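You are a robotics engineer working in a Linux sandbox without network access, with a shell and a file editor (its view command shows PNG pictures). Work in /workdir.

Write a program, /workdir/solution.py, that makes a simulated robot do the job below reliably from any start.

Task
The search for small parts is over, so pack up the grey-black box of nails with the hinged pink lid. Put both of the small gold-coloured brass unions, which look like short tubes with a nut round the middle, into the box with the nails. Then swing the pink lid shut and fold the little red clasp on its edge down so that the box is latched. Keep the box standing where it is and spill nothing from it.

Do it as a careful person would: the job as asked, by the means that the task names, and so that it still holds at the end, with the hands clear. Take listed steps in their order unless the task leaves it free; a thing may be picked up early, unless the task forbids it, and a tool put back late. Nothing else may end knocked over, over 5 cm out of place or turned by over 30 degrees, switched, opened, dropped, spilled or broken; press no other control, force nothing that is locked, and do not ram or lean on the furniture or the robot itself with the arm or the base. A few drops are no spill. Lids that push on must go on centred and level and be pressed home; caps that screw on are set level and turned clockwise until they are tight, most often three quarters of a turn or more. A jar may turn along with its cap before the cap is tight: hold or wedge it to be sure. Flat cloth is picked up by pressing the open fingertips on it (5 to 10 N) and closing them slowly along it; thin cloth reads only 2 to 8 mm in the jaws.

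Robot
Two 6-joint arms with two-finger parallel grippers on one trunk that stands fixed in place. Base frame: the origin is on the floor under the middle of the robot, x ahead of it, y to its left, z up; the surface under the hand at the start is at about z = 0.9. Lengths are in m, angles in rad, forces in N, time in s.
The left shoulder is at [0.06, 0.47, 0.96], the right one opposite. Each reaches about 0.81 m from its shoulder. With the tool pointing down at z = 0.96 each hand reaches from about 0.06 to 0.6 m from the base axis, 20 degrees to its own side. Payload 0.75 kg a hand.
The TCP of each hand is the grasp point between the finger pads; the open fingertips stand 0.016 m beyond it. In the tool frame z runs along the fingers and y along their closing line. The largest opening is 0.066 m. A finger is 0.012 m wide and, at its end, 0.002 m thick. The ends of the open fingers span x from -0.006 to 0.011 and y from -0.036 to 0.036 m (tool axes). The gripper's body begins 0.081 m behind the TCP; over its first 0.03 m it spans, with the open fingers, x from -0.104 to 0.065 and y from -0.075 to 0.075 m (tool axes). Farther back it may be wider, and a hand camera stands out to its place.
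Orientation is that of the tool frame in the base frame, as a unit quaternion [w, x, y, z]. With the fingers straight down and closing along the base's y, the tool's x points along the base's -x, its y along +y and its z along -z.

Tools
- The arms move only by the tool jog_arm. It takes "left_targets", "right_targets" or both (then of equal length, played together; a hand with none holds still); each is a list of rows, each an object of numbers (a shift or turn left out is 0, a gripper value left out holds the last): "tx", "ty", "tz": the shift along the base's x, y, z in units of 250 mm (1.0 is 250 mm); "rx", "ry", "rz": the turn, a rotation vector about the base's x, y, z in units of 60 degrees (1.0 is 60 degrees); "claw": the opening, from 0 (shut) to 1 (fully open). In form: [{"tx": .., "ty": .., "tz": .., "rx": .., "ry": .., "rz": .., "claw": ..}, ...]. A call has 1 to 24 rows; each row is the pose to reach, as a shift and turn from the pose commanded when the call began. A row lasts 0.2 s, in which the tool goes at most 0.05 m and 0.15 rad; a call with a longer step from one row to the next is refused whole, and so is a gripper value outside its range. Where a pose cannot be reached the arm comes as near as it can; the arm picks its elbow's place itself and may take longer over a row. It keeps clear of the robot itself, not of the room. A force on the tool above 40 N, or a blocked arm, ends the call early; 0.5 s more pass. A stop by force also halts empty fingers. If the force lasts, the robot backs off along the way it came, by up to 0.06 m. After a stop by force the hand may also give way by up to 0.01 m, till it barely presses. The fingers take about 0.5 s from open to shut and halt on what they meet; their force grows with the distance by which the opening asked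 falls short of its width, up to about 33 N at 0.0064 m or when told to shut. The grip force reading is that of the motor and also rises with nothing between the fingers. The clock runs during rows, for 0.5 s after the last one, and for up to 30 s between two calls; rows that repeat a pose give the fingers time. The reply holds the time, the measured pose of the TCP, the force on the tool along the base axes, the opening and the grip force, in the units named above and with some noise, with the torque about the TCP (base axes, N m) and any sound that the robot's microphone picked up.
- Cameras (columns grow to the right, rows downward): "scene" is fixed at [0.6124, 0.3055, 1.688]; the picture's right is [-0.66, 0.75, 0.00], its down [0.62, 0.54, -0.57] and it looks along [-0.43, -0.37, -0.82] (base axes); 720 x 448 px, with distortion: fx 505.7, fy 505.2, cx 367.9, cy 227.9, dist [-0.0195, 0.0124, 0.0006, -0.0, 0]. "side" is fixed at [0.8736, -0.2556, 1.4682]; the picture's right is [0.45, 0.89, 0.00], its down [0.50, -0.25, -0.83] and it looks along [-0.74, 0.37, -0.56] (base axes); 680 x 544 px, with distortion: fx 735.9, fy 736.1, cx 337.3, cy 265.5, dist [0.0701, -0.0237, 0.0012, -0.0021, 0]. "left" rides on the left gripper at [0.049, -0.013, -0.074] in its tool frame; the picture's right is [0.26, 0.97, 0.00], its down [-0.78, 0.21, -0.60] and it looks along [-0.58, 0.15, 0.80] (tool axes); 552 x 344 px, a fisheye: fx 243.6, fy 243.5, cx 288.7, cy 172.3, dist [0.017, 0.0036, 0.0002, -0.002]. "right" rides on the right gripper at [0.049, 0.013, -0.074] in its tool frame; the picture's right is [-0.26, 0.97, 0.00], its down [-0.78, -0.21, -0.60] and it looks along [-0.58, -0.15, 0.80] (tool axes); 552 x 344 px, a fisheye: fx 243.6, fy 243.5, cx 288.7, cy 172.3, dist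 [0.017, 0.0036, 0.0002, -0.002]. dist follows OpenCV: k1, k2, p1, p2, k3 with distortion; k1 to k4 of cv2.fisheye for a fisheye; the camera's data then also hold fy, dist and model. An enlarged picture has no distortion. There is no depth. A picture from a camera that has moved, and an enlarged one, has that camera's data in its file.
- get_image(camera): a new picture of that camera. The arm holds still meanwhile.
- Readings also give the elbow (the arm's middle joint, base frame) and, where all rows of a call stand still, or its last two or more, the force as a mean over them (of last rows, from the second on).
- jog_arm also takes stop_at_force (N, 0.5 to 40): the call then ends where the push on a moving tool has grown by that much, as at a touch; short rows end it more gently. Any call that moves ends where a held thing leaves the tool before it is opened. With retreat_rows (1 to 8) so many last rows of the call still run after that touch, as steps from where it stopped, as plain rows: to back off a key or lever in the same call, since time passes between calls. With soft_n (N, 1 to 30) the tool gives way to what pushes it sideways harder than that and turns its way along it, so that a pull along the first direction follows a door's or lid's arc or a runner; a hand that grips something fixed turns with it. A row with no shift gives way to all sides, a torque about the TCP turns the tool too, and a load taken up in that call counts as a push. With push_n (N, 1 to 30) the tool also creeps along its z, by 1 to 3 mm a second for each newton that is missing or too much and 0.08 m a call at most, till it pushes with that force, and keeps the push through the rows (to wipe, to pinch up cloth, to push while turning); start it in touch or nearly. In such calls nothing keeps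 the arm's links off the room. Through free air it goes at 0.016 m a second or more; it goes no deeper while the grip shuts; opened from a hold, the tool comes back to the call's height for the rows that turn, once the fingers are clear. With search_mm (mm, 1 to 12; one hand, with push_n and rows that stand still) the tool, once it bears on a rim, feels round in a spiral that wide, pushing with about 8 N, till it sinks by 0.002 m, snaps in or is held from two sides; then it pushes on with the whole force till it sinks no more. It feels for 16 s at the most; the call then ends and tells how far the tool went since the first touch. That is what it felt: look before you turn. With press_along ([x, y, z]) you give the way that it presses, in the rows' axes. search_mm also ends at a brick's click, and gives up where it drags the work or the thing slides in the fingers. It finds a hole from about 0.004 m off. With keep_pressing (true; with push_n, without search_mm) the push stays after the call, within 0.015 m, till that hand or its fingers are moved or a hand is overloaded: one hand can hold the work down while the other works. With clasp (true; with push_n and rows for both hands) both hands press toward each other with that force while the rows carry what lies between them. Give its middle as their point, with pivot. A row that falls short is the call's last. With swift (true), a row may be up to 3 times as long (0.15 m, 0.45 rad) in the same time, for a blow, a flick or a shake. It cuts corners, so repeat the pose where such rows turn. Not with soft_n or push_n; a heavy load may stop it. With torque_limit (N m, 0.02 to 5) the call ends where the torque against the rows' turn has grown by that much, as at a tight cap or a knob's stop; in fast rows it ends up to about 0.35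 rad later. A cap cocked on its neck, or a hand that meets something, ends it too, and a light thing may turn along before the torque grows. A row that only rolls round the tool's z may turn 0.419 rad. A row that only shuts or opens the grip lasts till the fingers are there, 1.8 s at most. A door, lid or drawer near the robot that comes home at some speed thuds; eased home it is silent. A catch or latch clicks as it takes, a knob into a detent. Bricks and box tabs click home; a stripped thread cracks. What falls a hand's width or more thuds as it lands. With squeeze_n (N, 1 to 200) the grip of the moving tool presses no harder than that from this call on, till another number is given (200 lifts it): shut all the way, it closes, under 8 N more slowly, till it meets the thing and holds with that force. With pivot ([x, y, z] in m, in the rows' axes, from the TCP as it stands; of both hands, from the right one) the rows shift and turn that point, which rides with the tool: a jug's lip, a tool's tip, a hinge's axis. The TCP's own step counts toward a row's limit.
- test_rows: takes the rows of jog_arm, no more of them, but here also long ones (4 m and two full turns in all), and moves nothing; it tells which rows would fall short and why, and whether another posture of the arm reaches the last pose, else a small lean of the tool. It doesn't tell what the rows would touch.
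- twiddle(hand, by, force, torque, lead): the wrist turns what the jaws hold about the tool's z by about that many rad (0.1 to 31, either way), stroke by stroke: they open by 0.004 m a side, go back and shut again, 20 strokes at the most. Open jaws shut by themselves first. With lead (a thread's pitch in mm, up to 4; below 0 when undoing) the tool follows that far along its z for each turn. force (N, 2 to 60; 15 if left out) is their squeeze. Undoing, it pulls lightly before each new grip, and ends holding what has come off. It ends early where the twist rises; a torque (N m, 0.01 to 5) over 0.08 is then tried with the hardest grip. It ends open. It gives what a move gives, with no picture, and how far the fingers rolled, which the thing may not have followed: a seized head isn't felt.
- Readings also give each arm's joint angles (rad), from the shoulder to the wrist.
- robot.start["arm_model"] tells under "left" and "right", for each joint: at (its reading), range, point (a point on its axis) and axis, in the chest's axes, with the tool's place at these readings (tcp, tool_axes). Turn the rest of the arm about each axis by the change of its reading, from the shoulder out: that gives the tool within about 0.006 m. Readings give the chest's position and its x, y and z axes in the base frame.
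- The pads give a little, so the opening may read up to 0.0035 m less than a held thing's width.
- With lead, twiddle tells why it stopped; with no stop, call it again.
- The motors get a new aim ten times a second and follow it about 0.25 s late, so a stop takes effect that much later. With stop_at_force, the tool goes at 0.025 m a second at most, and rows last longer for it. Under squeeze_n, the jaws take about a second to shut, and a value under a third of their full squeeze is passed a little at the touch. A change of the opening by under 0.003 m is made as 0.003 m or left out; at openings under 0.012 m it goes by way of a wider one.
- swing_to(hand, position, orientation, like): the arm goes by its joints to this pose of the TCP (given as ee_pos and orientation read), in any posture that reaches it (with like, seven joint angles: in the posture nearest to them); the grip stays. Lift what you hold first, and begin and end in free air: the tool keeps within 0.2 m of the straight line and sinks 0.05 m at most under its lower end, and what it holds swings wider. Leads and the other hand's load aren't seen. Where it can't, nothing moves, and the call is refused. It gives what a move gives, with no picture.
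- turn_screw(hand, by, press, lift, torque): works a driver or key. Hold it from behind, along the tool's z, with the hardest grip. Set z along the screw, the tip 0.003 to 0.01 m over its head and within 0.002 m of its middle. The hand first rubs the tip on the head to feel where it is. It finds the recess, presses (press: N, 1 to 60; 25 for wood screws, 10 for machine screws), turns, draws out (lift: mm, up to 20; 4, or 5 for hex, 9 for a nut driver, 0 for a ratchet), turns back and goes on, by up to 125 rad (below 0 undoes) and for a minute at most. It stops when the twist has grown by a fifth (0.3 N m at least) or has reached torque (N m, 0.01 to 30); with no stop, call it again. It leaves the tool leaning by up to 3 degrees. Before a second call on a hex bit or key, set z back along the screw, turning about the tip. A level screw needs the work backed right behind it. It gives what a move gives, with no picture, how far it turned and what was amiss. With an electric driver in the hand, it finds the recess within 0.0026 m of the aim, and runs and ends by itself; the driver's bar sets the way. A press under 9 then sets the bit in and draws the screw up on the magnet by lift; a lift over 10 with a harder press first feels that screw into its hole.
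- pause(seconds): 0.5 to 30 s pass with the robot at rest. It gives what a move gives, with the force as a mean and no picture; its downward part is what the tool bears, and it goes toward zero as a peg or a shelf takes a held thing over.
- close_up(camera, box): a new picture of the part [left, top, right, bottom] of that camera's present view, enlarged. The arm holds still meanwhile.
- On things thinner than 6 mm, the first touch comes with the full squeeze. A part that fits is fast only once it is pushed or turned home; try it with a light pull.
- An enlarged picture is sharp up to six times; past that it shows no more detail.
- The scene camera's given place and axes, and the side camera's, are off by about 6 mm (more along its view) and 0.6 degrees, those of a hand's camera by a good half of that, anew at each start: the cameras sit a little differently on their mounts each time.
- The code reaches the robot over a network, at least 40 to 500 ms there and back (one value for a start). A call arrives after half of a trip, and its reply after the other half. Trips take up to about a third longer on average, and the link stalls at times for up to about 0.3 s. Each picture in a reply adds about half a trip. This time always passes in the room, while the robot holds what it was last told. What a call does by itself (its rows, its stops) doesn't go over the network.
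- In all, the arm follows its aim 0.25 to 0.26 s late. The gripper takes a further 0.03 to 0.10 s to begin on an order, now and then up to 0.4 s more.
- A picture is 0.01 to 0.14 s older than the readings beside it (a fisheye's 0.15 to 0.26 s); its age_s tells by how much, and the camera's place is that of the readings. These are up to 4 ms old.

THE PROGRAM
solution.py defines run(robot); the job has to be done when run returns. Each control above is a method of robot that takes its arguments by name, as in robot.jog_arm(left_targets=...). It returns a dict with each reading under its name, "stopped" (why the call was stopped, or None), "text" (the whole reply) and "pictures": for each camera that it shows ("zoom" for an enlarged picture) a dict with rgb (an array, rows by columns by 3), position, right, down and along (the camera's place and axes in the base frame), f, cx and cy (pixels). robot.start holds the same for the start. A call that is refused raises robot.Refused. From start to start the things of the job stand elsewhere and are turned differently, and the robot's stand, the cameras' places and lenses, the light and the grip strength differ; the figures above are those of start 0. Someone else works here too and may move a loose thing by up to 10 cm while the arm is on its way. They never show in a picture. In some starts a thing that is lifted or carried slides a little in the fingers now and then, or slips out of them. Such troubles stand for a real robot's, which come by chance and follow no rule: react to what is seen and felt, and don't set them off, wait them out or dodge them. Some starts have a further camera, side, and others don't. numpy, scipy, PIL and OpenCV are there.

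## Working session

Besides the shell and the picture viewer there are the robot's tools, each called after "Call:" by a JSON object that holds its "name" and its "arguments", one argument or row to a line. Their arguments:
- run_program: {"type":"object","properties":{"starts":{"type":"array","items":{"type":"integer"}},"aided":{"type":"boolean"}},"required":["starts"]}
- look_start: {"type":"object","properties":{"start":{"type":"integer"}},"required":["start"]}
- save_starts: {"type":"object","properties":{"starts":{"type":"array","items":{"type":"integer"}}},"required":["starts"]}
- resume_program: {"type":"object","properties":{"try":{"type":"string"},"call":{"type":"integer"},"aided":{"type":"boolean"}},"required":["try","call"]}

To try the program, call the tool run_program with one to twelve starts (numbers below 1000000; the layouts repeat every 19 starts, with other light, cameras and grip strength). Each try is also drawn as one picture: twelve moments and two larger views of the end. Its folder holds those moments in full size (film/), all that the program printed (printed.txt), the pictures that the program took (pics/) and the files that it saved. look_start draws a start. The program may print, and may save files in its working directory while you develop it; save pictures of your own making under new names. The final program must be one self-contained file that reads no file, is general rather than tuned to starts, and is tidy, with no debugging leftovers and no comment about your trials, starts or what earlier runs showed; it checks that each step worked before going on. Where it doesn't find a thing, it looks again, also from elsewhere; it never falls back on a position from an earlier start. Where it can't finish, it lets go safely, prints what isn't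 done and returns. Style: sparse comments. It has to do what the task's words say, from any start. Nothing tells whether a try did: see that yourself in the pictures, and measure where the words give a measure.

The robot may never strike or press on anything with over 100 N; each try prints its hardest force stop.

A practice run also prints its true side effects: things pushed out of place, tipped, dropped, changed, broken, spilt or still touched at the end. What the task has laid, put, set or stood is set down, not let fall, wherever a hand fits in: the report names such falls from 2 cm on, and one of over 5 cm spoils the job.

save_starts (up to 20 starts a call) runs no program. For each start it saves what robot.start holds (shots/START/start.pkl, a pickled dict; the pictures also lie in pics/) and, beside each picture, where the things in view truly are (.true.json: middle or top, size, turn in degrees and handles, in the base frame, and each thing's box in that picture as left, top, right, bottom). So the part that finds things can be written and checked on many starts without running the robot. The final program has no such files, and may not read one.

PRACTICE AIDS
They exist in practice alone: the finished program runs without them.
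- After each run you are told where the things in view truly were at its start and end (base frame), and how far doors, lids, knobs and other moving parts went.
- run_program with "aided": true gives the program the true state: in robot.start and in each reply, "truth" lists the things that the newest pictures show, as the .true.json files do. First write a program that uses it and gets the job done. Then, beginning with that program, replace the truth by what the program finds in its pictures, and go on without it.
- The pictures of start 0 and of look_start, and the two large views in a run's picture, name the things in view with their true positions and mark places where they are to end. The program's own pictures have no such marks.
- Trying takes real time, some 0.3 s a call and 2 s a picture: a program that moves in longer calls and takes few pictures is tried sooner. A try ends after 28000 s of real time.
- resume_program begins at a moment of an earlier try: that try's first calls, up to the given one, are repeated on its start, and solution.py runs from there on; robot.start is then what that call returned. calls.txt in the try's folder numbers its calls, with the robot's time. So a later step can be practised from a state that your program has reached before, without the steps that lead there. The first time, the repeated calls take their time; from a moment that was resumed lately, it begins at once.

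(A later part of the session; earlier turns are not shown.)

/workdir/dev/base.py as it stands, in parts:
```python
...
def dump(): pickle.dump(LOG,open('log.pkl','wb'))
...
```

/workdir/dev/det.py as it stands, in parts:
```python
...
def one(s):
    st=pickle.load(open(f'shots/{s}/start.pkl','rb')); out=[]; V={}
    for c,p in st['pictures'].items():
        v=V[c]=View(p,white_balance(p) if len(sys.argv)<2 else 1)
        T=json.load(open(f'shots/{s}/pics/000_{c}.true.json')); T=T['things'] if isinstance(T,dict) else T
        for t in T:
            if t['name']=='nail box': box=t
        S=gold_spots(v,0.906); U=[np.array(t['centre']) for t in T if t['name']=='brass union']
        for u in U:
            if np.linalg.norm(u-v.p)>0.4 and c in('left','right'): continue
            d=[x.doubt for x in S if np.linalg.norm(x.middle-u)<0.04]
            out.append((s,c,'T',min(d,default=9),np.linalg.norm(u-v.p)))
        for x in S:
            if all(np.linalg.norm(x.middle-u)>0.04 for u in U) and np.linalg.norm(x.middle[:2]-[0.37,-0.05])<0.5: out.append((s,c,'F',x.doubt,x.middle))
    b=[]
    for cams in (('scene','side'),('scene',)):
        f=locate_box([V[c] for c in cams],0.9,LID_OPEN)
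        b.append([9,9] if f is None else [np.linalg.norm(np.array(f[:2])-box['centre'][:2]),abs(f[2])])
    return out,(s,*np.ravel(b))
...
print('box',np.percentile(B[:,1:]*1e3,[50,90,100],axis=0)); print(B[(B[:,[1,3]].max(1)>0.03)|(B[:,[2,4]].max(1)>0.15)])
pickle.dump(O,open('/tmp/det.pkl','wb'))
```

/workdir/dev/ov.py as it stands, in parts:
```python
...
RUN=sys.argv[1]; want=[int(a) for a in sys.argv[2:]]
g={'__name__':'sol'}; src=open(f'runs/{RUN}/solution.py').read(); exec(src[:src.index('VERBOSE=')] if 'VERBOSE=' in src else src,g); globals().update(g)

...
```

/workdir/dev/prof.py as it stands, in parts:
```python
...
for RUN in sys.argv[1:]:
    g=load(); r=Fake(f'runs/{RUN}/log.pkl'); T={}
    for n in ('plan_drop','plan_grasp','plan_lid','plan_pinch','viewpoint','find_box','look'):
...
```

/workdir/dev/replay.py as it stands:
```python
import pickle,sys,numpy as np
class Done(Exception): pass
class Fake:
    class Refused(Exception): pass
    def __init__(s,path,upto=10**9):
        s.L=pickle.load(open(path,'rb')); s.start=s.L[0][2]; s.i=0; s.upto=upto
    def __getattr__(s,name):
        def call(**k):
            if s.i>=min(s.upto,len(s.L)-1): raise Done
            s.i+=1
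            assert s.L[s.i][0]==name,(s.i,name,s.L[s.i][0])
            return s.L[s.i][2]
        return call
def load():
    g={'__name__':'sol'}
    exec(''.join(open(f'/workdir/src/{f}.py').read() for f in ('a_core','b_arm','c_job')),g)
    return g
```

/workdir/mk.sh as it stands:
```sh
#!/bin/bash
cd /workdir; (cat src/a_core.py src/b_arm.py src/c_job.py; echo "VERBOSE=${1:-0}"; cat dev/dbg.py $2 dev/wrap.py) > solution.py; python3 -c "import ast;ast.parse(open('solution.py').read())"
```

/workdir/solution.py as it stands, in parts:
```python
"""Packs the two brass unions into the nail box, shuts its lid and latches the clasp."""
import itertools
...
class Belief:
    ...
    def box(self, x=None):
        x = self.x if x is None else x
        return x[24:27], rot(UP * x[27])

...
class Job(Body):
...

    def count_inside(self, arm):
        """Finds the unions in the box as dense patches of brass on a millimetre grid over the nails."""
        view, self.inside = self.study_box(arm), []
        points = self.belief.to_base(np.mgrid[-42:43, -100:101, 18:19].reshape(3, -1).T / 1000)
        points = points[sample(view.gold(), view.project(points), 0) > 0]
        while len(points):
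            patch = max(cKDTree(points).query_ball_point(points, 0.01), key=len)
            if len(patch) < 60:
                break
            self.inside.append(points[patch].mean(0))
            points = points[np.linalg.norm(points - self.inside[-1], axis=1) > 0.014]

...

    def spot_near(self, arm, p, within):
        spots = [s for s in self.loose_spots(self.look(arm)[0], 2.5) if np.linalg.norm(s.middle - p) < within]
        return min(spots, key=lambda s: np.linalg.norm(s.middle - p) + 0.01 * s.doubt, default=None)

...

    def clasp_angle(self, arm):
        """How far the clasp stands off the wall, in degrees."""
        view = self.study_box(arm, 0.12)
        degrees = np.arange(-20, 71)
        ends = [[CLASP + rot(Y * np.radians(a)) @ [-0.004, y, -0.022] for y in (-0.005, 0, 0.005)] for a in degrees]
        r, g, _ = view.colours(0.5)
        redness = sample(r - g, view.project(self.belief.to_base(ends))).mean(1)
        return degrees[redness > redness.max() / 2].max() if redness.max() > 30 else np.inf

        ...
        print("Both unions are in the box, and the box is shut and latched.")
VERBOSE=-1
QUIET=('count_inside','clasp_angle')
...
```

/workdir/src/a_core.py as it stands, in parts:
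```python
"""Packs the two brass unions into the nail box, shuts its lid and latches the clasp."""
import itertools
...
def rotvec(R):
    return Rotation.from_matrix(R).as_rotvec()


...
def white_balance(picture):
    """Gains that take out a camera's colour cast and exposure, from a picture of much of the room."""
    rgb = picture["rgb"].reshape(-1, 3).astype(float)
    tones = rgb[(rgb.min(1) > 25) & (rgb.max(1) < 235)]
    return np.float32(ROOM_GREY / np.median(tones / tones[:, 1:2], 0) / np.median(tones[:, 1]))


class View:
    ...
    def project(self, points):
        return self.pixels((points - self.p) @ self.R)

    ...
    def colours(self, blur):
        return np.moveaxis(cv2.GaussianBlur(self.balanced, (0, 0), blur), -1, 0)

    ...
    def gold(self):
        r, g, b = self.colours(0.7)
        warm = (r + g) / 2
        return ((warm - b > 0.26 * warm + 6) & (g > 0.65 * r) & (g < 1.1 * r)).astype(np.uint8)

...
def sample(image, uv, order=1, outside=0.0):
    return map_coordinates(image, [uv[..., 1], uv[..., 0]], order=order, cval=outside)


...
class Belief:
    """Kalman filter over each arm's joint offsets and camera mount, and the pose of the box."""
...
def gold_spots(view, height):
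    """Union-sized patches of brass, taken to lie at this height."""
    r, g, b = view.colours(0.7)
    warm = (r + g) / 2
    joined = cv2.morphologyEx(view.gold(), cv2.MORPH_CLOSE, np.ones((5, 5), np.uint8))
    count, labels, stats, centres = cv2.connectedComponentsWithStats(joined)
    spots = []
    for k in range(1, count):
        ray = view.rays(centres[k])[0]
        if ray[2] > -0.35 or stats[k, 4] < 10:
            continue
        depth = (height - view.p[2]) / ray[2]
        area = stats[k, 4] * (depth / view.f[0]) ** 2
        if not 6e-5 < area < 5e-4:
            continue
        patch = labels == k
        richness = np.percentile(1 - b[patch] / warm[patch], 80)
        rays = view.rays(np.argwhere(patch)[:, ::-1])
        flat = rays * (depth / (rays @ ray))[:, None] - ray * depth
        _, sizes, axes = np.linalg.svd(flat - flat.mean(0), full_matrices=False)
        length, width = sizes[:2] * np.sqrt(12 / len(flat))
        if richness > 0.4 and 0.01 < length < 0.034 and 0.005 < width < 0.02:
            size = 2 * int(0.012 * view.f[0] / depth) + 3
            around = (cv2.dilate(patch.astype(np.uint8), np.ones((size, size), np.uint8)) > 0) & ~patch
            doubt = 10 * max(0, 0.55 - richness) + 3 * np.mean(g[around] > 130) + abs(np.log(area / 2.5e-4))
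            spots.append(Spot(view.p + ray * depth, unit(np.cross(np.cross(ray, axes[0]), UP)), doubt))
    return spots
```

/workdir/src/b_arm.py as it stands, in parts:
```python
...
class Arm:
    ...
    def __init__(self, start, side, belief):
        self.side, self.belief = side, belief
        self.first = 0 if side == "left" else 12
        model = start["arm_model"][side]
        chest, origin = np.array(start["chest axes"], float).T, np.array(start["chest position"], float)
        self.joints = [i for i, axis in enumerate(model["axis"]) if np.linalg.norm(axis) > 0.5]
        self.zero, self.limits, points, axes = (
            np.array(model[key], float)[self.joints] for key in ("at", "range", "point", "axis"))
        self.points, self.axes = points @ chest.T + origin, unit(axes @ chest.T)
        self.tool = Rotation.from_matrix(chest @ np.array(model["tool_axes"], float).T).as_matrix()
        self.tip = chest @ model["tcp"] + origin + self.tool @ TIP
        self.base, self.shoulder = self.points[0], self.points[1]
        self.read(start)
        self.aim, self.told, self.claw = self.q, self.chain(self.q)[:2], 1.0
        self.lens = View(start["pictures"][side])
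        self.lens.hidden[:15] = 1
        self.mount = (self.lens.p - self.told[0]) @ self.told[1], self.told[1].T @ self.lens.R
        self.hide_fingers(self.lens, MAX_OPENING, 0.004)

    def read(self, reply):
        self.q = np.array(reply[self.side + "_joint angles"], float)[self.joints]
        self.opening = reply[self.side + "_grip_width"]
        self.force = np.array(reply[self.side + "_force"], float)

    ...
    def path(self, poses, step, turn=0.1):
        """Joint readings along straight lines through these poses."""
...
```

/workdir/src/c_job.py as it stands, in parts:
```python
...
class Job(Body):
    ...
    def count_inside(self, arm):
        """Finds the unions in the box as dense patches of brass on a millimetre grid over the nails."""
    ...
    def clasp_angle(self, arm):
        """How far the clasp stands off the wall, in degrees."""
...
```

```bash
cd /workdir && sed -i 's/^with Pool(4) as P: R=P.map(one,\(.*\))$/R=list(map(one,\1))/' dev/det.py && (python3 dev/det.py raw > /tmp/raw.txt & python3 dev/det.py > /tmp/bal.txt; wait); cat /tmp/raw.txt /tmp/bal.txt
```

```text
scene 320 true doubt pct [0.35 0.69 1.27 2.21] >3: 8 >1.5 24 | false <1.5: 11 <3: 48
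side 320 true doubt pct [0.29 0.57 1.01 1.38] >3: 3 >1.5 12 | false <1.5: 16 <3: 50
left 131 true doubt pct [0.66 1.4  2.22 9.  ] >3: 9 >1.5 30 | false <1.5: 17 <3: 55
right 157 true doubt pct [0.16 0.32 0.83 1.59] >3: 5 >1.5 8 | false <1.5: 13 <3: 33
box [[ 5.39  0.    8.15  0.  ]
 [10.64  0.   16.43  0.  ]
 [25.   52.36 28.3   0.  ]]
[]
scene 320 true doubt pct [0.41 0.74 1.34 2.06] >3: 10 >1.5 25 | false <1.5: 6 <3: 47
side 320 true doubt pct [0.29 0.63 1.05 1.48] >3: 5 >1.5 15 | false <1.5: 16 <3: 49
left 131 true doubt pct [0.7  1.49 2.18 5.92] >3: 7 >1.5 33 | false <1.5: 15 <3: 51
right 157 true doubt pct [0.15 0.22 0.56 1.38] >3: 4 >1.5 6 | false <1.5: 13 <3: 42
box [[ 5.39  0.    8.06  0.  ]
 [10.82  0.   16.43  0.  ]
 [22.83 52.36 33.3  52.36]]
[[ 12.     0.02   0.     0.03   0.  ]
 [275.     0.01   0.     0.03   0.  ]]
```

```bash
cd /workdir && cat > /tmp/f.py <<'EOF'
import sys,json,os; sys.path.insert(0,'dev')
from replay import *
g=load(); globals().update(g); np.set_printoptions(suppress=True,precision=2)
O=pickle.load(open('/tmp/det.pkl','rb')); out=[]
def crop(v,uv,t):
    u,w=uv.round().astype(int)+20; P=lambda a:cv2.copyMakeBorder(a,20,20,20,20,0)
    c=P(v.balanced.astype(np.uint8))[w-15:w+15,u-15:u+15]; m=P(v.gold()*255)[w-15:w+15,u-15:u+15]
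    c=cv2.resize(c,(120,120),interpolation=cv2.INTER_NEAREST); m=np.dstack([cv2.resize(m,(120,120),interpolation=cv2.INTER_NEAREST)]*3)
    cv2.putText(m,t,(1,12),0,0.4,(0,255,0)); return np.vstack([c,m])
def V(s,c):
    p=pickle.load(open(f'shots/{s}/start.pkl','rb'))['pictures'][c]; return View(p,white_balance(p))
for s,c,k,d,r in [o for o in O if o[1]=='left' and o[2]=='T' and o[3]>1.5][::2][:13]+[o for o in O if o[1]=='right' and o[2]=='T' and o[3]>1.5][:6]+[o for o in O if o[1] in('scene','side') and o[2]=='T' and o[3]>3][:7]:
    v=V(s,c); T=json.load(open(f'shots/{s}/pics/000_{c}.true.json')); T=T['things'] if isinstance(T,dict) else T
    t=[t for t in T if t['name']=='brass union' and abs(np.linalg.norm(t['centre']-v.p)-r)<1e-6][0]
    b=[x for x in t.values() if isinstance(x,list) and len(x)==4][0]
    out.append(crop(v,np.array([b[0]+b[2],b[1]+b[3]])/2,f'{s}{c[:2]} {d:.1f}'))
F=[o for o in O if o[2]=='F' and o[3]<1.5]
print([(o[0],o[1][:2],*o[4][:2].round(2).tolist()) for o in F])
for s,c,k,d,m in F[::4][:13]:
    v=V(s,c); out.append(crop(v,v.project(m),f'F{s}{c[:2]} {d:.1f}'))
out+=[out[0]*0]*(-len(out)%13)
cv2.imwrite('v/a.png',np.vstack([np.hstack(out[i:i+13]) for i in range(0,len(out),13)])[...,::-1])
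EOF
python3 /tmp/f.py
```

```text
Traceback (most recent call last):
  File "/tmp/f.py", line 15, in <module>
    b=[x for x in t.values() if isinstance(x,list) and len(x)==4][0]
      ~~~~~~~~~~~~~~~~~~~~~~~~~~~~~~~~~~~~~~~~~~~~~~~~~~~~~~~~~~~^^^
IndexError: list index out of range
```

View /workdir/v/a.png

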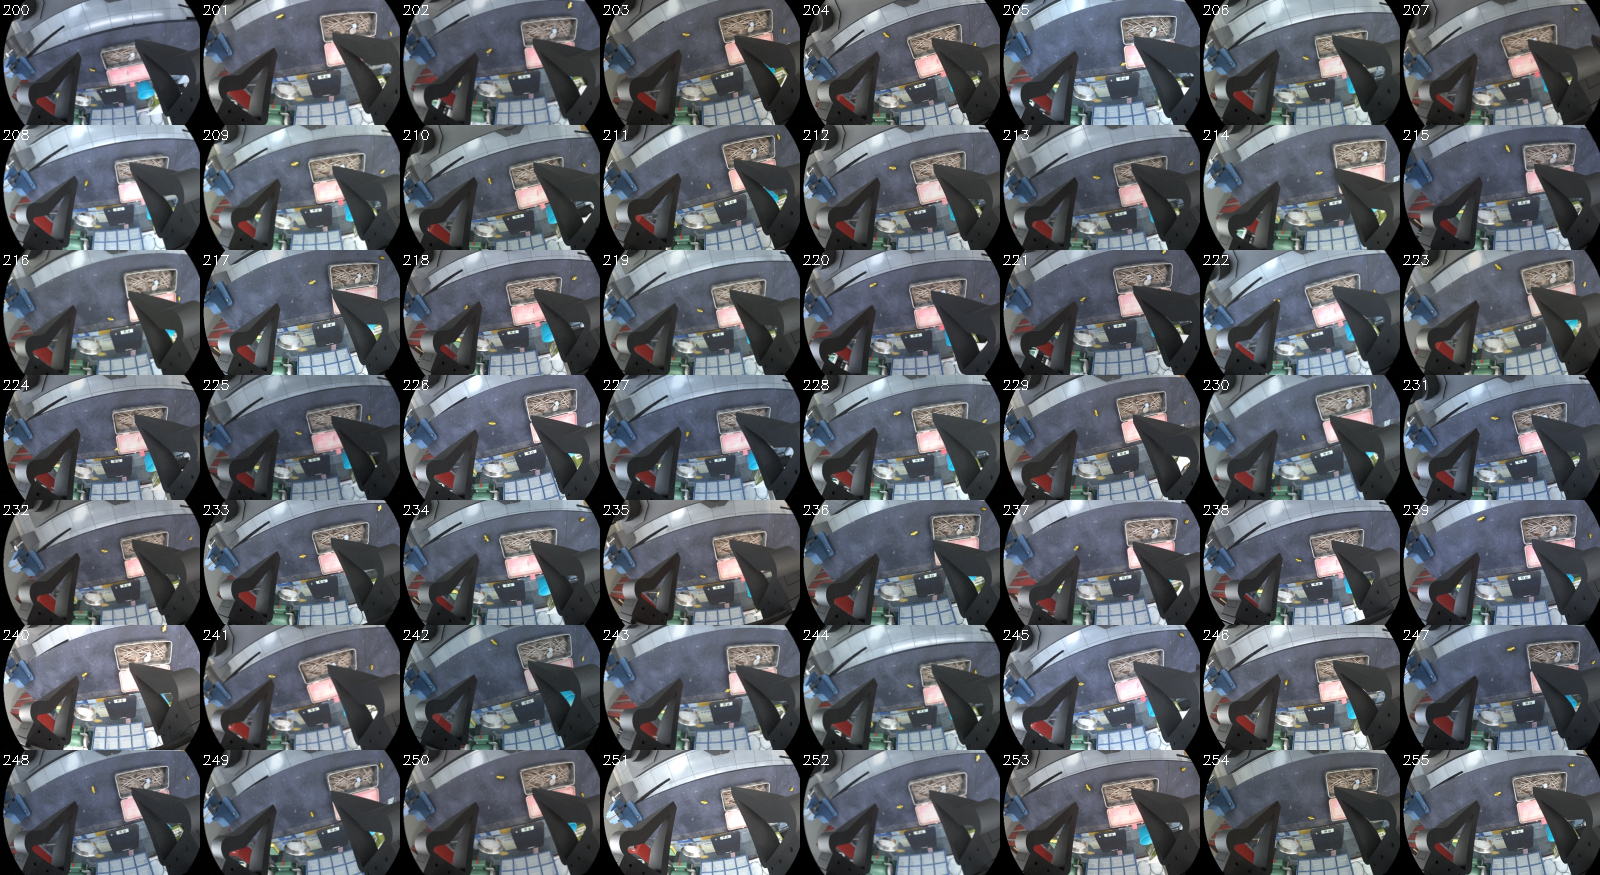

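```bash
cd /workdir && python3 - <<'EOF'
s=open('/tmp/f.py').read()
s=s.replace("    b=[x for x in t.values() if isinstance(x,list) and len(x)==4][0]\n","    b=[x for x in t.values() if isinstance(x,list) and len(x)==4]; b=b[0] if b else np.tile(v.project(np.array(t['centre'])),2)\n")
open('/tmp/f.py','w').write(s)
EOF
python3 /tmp/f.py
```

```text
[(1, 'si', 0.59, -0.04), (5, 'sc', 0.68, -0.33), (5, 'sc', 0.66, -0.06), (5, 'ri', 0.25, 0.18), (12, 'sc', 0.65, -0.34), (13, 'ri', 0.39, 0.15), (17, 'le', 0.37, -0.32), (19, 'si', 0.66, -0.33), (201, 'si', 0.78, -0.14), (203, 'ri', 0.39, 0.15), (205, 'sc', 0.79, -0.13), (207, 'le', 0.37, -0.32), (215, 'le', 0.57, -0.19), (216, 'sc', 0.7, -0.07), (220, 'si', 0.65, -0.33), (222, 'ri', 0.39, 0.15), (222, 'le', 0.35, -0.21), (223, 'ri', 0.41, 0.16), (226, 'le', 0.37, -0.32), (229, 'ri', 0.26, 0.18), (233, 'ri', 0.25, 0.18), (237, 'si', 0.67, -0.31), (241, 'ri', 0.4, 0.15), (248, 'le', 0.57, -0.06), (249, 'si', 0.68, -0.36), (256, 'si', 0.67, -0.32), (257, 'si', 0.73, -0.37), (260, 'le', 0.34, -0.2), (261, 'ri', 0.4, 0.15), (263, 'si', 0.73, -0.37), (264, 'le', 0.37, -0.32), (264, 'si', 0.69, -0.34), (271, 'si', 0.7, -0.05), (275, 'si', 0.67, -0.34), (277, 'le', 0.6, -0.18), (279, 'ri', 0.39, 0.15), (283, 'le', 0.38, -0.32), (286, 'si', 0.77, -0.15), (289, 'si', 0.73, -0.38), (290, 'le', 0.37, -0.21), (291, 'ri', 0.23, 0.23), (297, 'si', 0.62, -0.1), (298, 'ri', 0.39, 0.14), (298, 'le', 0.35, -0.21), (302, 'le', 0.38, -0.32), (307, 'sc', 0.68, -0.31), (321, 'le', 0.38, -0.32), (326, 'si', 0.63, -0.43), (336, 'ri', 0.39, 0.15), (336, 'le', 0.35, -0.21)]
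```

View /workdir/v/a.png

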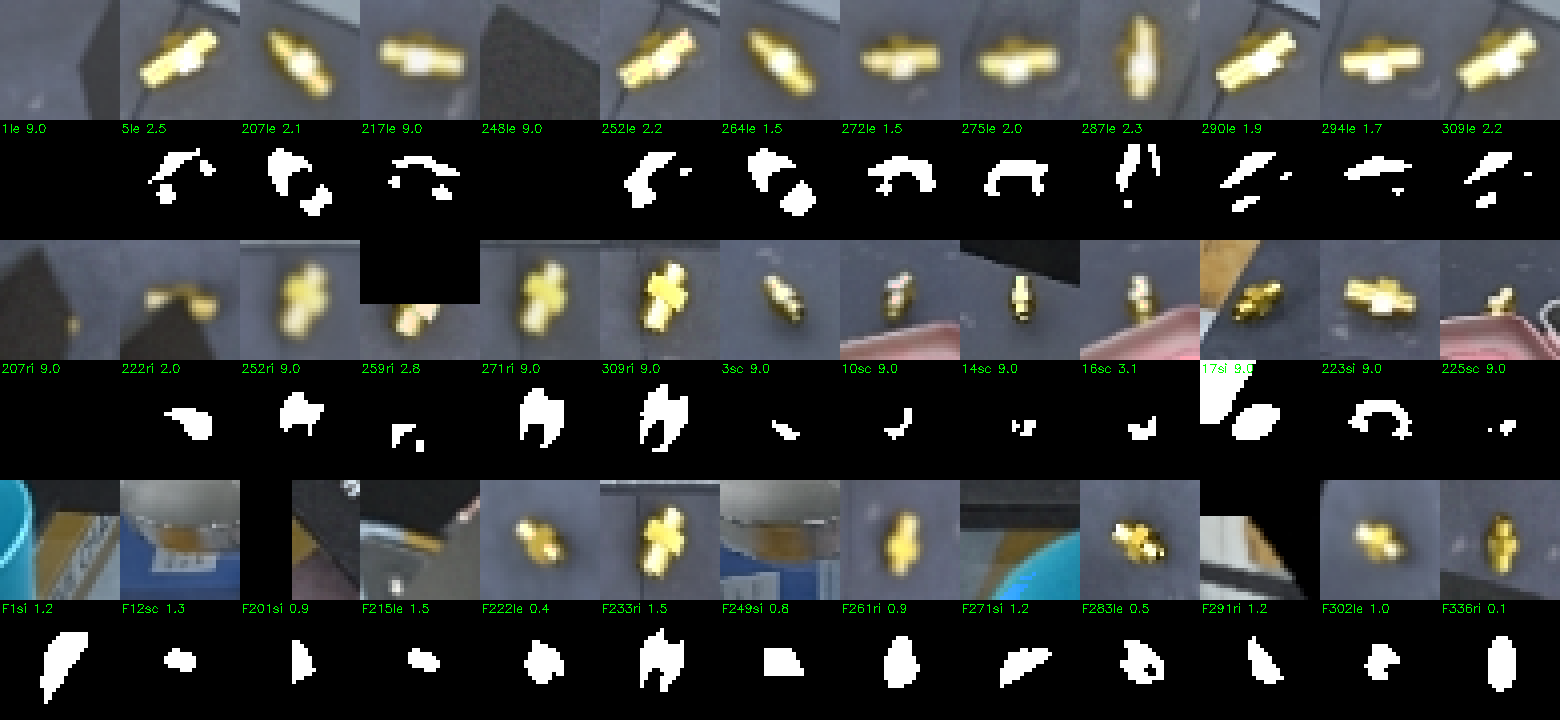

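```bash
cd /workdir && cat > dev/mkspots.py <<'EOF'
import sys,glob; sys.path.insert(0,'dev')
from replay import *
import io,contextlib
OUT=[]
for RUN in sys.argv[2:]:
    g={'__name__':'sol'}; src=open(f'{RUN}/solution.py').read(); exec(src[:src.index('VERBOSE=')],g)
    r=Fake(f'{RUN}/log.pkl'); J=g['Job']
    def hook(name):
        old=getattr(J,name)
        def new(s,arm,*a,**k):
            x=old(s,arm,*a,**k); v=s._v; pic=dict(r.L[r.i][2]['pictures'][arm.side])
            pic.update(position=v.p,right=v.R[:,0],down=v.R[:,1],along=v.R[:,2])
            OUT.append(dict(run=RUN[5:],i=r.i,kind=name,pic=pic,start=r.start['pictures'][arm.side],bench=s.bench,box=s.belief.box(),
                res=(tuple(x) if name=='spot_near' and x else list(s.inside) if name=='count_inside' else x),near=a[0] if a else None,truth=[t for t in r.L[r.i][2].get('truth',[]) if t['name'] in('brass union','nail box')]))
            return x
        setattr(J,name,new)
    for n in ('spot_near','count_inside','clasp_angle'): hook(n)
    ol=J.look
    def look(s,*a,**k):
        x=ol(s,*a,**k); s._v=x[0]; return x
    J.look=look
    try:
        with contextlib.redirect_stdout(io.StringIO()): g['run'](r)
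    except Done: pass
    except AssertionError as e: print(RUN,'diverged',e)
pickle.dump(OUT,open(sys.argv[1],'wb')); print(len(OUT))
EOF
export OMP_NUM_THREADS=1 OPENBLAS_NUM_THREADS=1; (python3 dev/mkspots.py dev/spA.pkl runs/033_* runs/035_* & python3 dev/mkspots.py dev/spB.pkl runs/034_* runs/036_*; wait)
```

```text
134
113
```

```bash
cd /workdir && cat > dev/evspots.py <<'EOF'
import sys; sys.path.insert(0,'dev')
from replay import *
g=load(); globals().update(g); np.set_printoptions(suppress=True,precision=2,linewidth=200)
D=pickle.load(open('dev/spA.pkl','rb'))+pickle.load(open('dev/spB.pkl','rb'))
def cast(p,k): q=dict(p); q['rgb']=np.clip(p['rgb']*np.array(k),0,255).astype(np.uint8); return q
rows=[]; out=[]
for d in D:
    if d['kind']!='spot_near': continue
    v=View(d['pic'],white_balance(d['start']))
    U=[t for t in d['truth'] if t['name']=='brass union' and np.linalg.norm(t['centre']-d['near'])<0.14 and t['centre'][2]<0.909]
    if not U and d['res'] is None: continue
    c=np.array(min(U,key=lambda t:np.linalg.norm(t['centre']-d['near']))['centre']) if U else d['res'][0]
    S=[s for s in gold_spots(v,d['bench']+0.006) if np.linalg.norm(s.middle-c)<0.02]
    s=min(S,key=lambda s:s.doubt,default=None)
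    if s is None: e=[9,99,99]
    else:
        yaw=np.radians(min(U,key=lambda t:np.linalg.norm(t['centre']-d['near']))['yaw']) if U else np.nan
        e=[s.doubt,np.linalg.norm((s.middle-c)[:2])*1e3 if U else np.nan,abs((np.degrees(np.arctan2(s.axis[1],s.axis[0])-yaw)+90)%180-90)]
    rows.append(e); u,w=v.project(c).round().astype(int)+40; P=lambda a:cv2.copyMakeBorder(a,40,40,40,40,0)
    im=cv2.resize(P(v.balanced.astype(np.uint8))[w-35:w+35,u-35:u+35],(120,120)); m=np.dstack([cv2.resize(P(getattr(v,'brass',v.gold)()*255)[w-35:w+35,u-35:u+35],(120,120))]*3)
    cv2.putText(m,f'{d["run"][1:3]}_{d["run"][9:]} {d["i"]}',(1,12),0,0.4,(0,255,0)); cv2.putText(m,f'{e[0]:.1f} {e[1]:.1f} {e[2]:.0f}',(1,115),0,0.4,(0,255,0)); out.append(np.vstack([im,m]))
R=np.array(rows); print(len(R)); print(np.nanpercentile(R,[50,75,90,95,100],axis=0).T)
o=[out[i] for i in np.argsort(-R[:,0])[:12]]+[out[i] for i in np.argsort(-np.nan_to_num(R[:,2]))[:12]]
cv2.imwrite('v/a.png',np.vstack([np.hstack(o[:12]),np.hstack(o[12:])])[...,::-1])
EOF
python3 dev/evspots.py
```

```text
Traceback (most recent call last):
  File "/workdir/dev/evspots.py", line 20, in <module>
    im=cv2.resize(P(v.balanced.astype(np.uint8))[w-35:w+35,u-35:u+35],(120,120)); m=np.dstack([cv2.resize(P(getattr(v,'brass',v.gold)()*255)[w-35:w+35,u-35:u+35],(120,120))]*3)
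cv2.error: OpenCV(4.12.0) /io/opencv/modules/imgproc/src/resize.cpp:4208: error: (-215:Assertion failed) !ssize.empty() in function 'resize'
```

View /workdir/v/a.png

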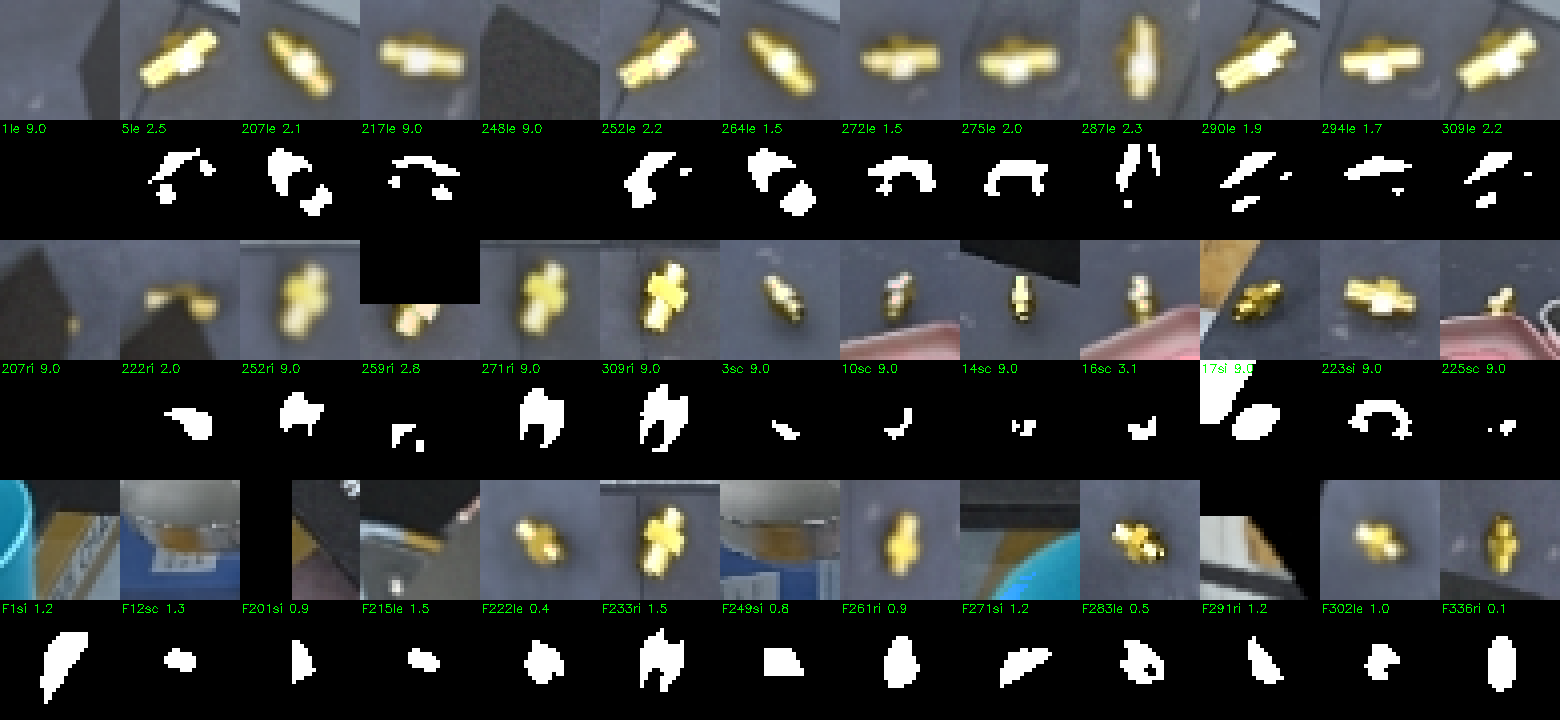

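```bash
cd /workdir && python3 - <<'EOF'
s=open('dev/evspots.py').read()
s=s.replace("    S=[s for s in gold_spots","    if sample(v.hidden,v.project(c[None]),0,1)[0]: continue\n    S=[s for s in gold_spots")
open('dev/evspots.py','w').write(s)
EOF
python3 dev/evspots.py
```

```text
140
[[ 0.15  0.19  0.43  0.73  9.  ]
 [ 4.31  7.35 10.2  12.84 99.  ]
 [ 0.78  1.3   1.94  2.93 99.  ]]
```

View /workdir/v/a.png

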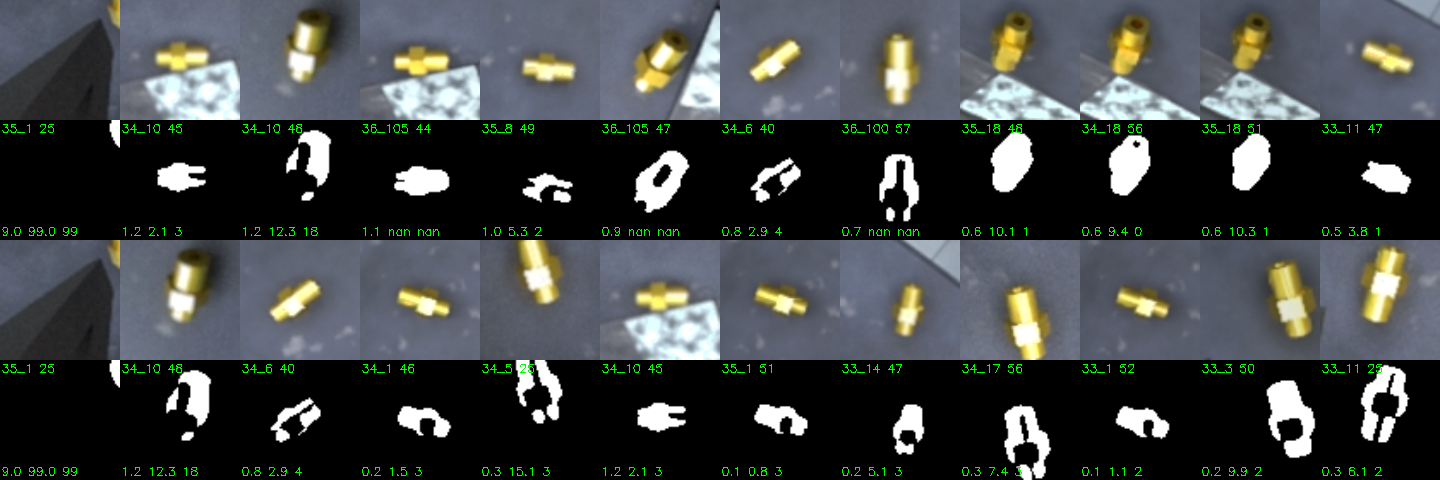

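```bash
cd /workdir && python3 - <<'EOF'
def sub(f,a,b):
    s=open(f).read(); assert s.count(a)==1,(f,a); open(f,'w').write(s.replace(a,b))
A,B,C='src/a_core.py','src/b_arm.py','src/c_job.py'
sub(A,'''    r, g, b = view.colours(0.7)
    warm = (r + g) / 2
    joined = cv2.morphologyEx(view.gold(), cv2.MORPH_CLOSE, np.ones((5, 5), np.uint8))
''','''    (r, g, b), gold = view.colours(0.7), view.gold()
    glare = (np.minimum(r, g) > np.maximum(170, b + 8)) & (cv2.dilate(gold, np.ones((11, 11), np.uint8)) > 0)
    joined = cv2.morphologyEx(gold | glare, cv2.MORPH_CLOSE, np.ones((5, 5), np.uint8))
''')
sub(A,'''        if not 6e-5 < area < 5e-4:
            continue
        patch = labels == k
        richness = np.percentile(1 - b[patch] / warm[patch], 80)
''','''        if not 6e-5 < area < 5.5e-4:
            continue
        patch = labels == k
        richness = np.percentile(1 - 2 * b[patch] / (r + g + 1)[patch], 88)
''')
EOF
python3 dev/evspots.py; python3 dev/det.py
```

```text
140
[[ 0.14  0.17  0.33  0.6   9.  ]
 [ 4.23  7.41 10.21 12.51 99.  ]
 [ 0.72  1.16  1.46  1.63 99.  ]]
scene 320 true doubt pct [0.23 0.34 0.88 1.37] >3: 8 >1.5 16 | false <1.5: 9 <3: 47
side 320 true doubt pct [0.24 0.34 0.75 0.96] >3: 3 >1.5 8 | false <1.5: 18 <3: 52
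left 131 true doubt pct [0.4  0.92 1.63 9.  ] >3: 9 >1.5 16 | false <1.5: 18 <3: 59
right 157 true doubt pct [0.13 0.18 0.37 1.63] >3: 4 >1.5 9 | false <1.5: 15 <3: 48
box [[ 5.39  0.    8.06  0.  ]
 [10.82  0.   16.43  0.  ]
 [22.83 52.36 33.3  52.36]]
[[ 12.     0.02   0.     0.03   0.  ]
 [275.     0.01   0.     0.03   0.  ]]
```

View /workdir/v/a.png

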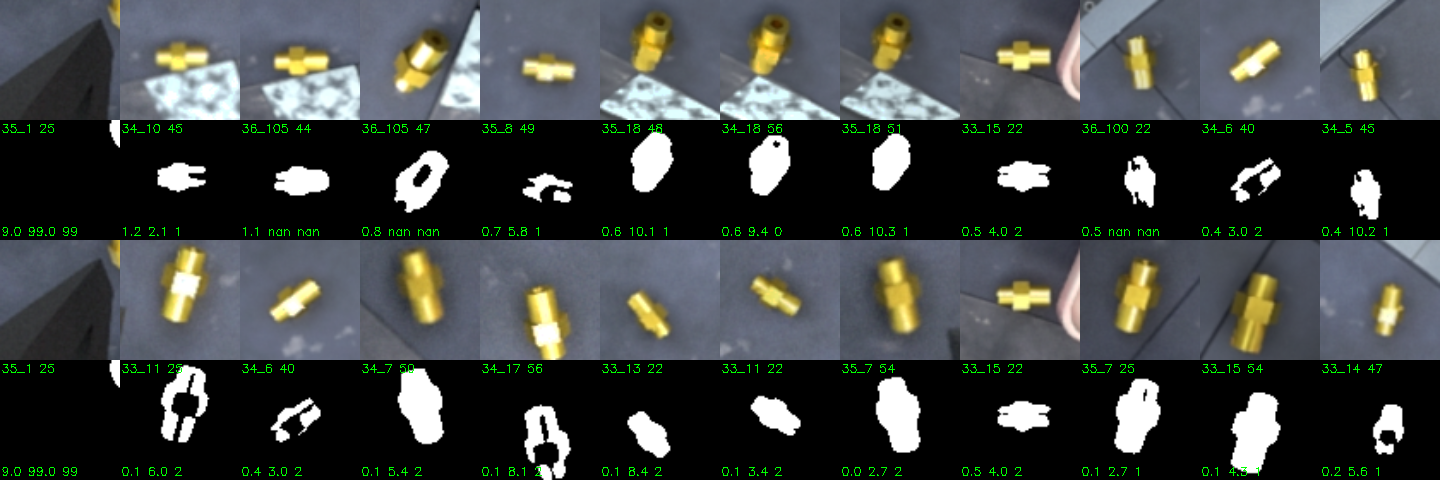

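```bash
cd /workdir && cat > dev/evcast.py <<'EOF'
# count_inside / clasp_angle / spots under synthetic casts
import sys; sys.path.insert(0,'dev')
from replay import *
g=load(); globals().update(g); np.set_printoptions(suppress=True,precision=2,linewidth=200)
D=pickle.load(open('dev/spA.pkl','rb'))+pickle.load(open('dev/spB.pkl','rb'))
def cast(p,k): q=dict(p); q['rgb']=np.clip(p['rgb']*np.array(k),0,255).astype(np.uint8); return q
class J(Job):
    def __init__(s,d,v): s.v=v; s.belief=Belief(); s.belief.x[24:27]=d['box'][0]; s.belief.x[27]=rotvec(d['box'][1])[2]
    def study_box(s,*a): return s.v
for k in ([1,1,1],[1.0,1.25,1.5],[1.3,1.05,1],[1.3,1.3,1.3]):
    bad=[];cl=[];db=[]
    for d in D:
        v=View(cast(d['pic'],k),white_balance(cast(d['start'],k))); j=J(d,v)
        if d['kind']=='count_inside':
            j.count_inside(None)
            if len(j.inside)!=len(d['res']): bad.append((d['run'],d['i'],len(d['res']),len(j.inside)))
        elif d['kind']=='clasp_angle': cl.append((d['res'],j.clasp_angle(None)))
        elif d['res']: db.append(min([s.doubt for s in gold_spots(v,d['bench']+0.006) if np.linalg.norm(s.middle-d['res'][0])<0.005],default=9))
    cl=np.array(cl,float); print(k,'count diffs',len(bad),bad[:5],'clasp',cl.max(0),np.abs(cl[:,0]-cl[:,1]).max(),'doubt',np.percentile(db,[50,90,97,100]))
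EOF
python3 dev/evcast.py
```

```text
[1, 1, 1] count diffs 2 [('033_start1', 71, 1, 2), ('034_start18', 73, 1, 2)] clasp [21. 21.] 1.0 doubt [0.14 0.32 0.62 1.21]
[1.0, 1.25, 1.5] count diffs 3 [('035_start18', 70, 3, 2), ('034_start10', 70, 2, 1), ('034_start18', 73, 1, 2)] clasp [21. 22.] 1.0 doubt [0.16 0.36 0.68 1.28]
[1.3, 1.05, 1] count diffs 3 [('033_start1', 71, 1, 2), ('035_start18', 70, 3, 2), ('034_start18', 73, 1, 2)] clasp [21. 21.] 1.0 doubt [0.14 0.33 0.63 1.31]
[1.3, 1.3, 1.3] count diffs 2 [('033_start1', 71, 1, 2), ('034_start18', 73, 1, 2)] clasp [21. 22.] 1.0 doubt [0.15 0.34 0.65 1.3 ]
```

```bash
cd /workdir && ./mk.sh -1
```

```text
(no output)
```

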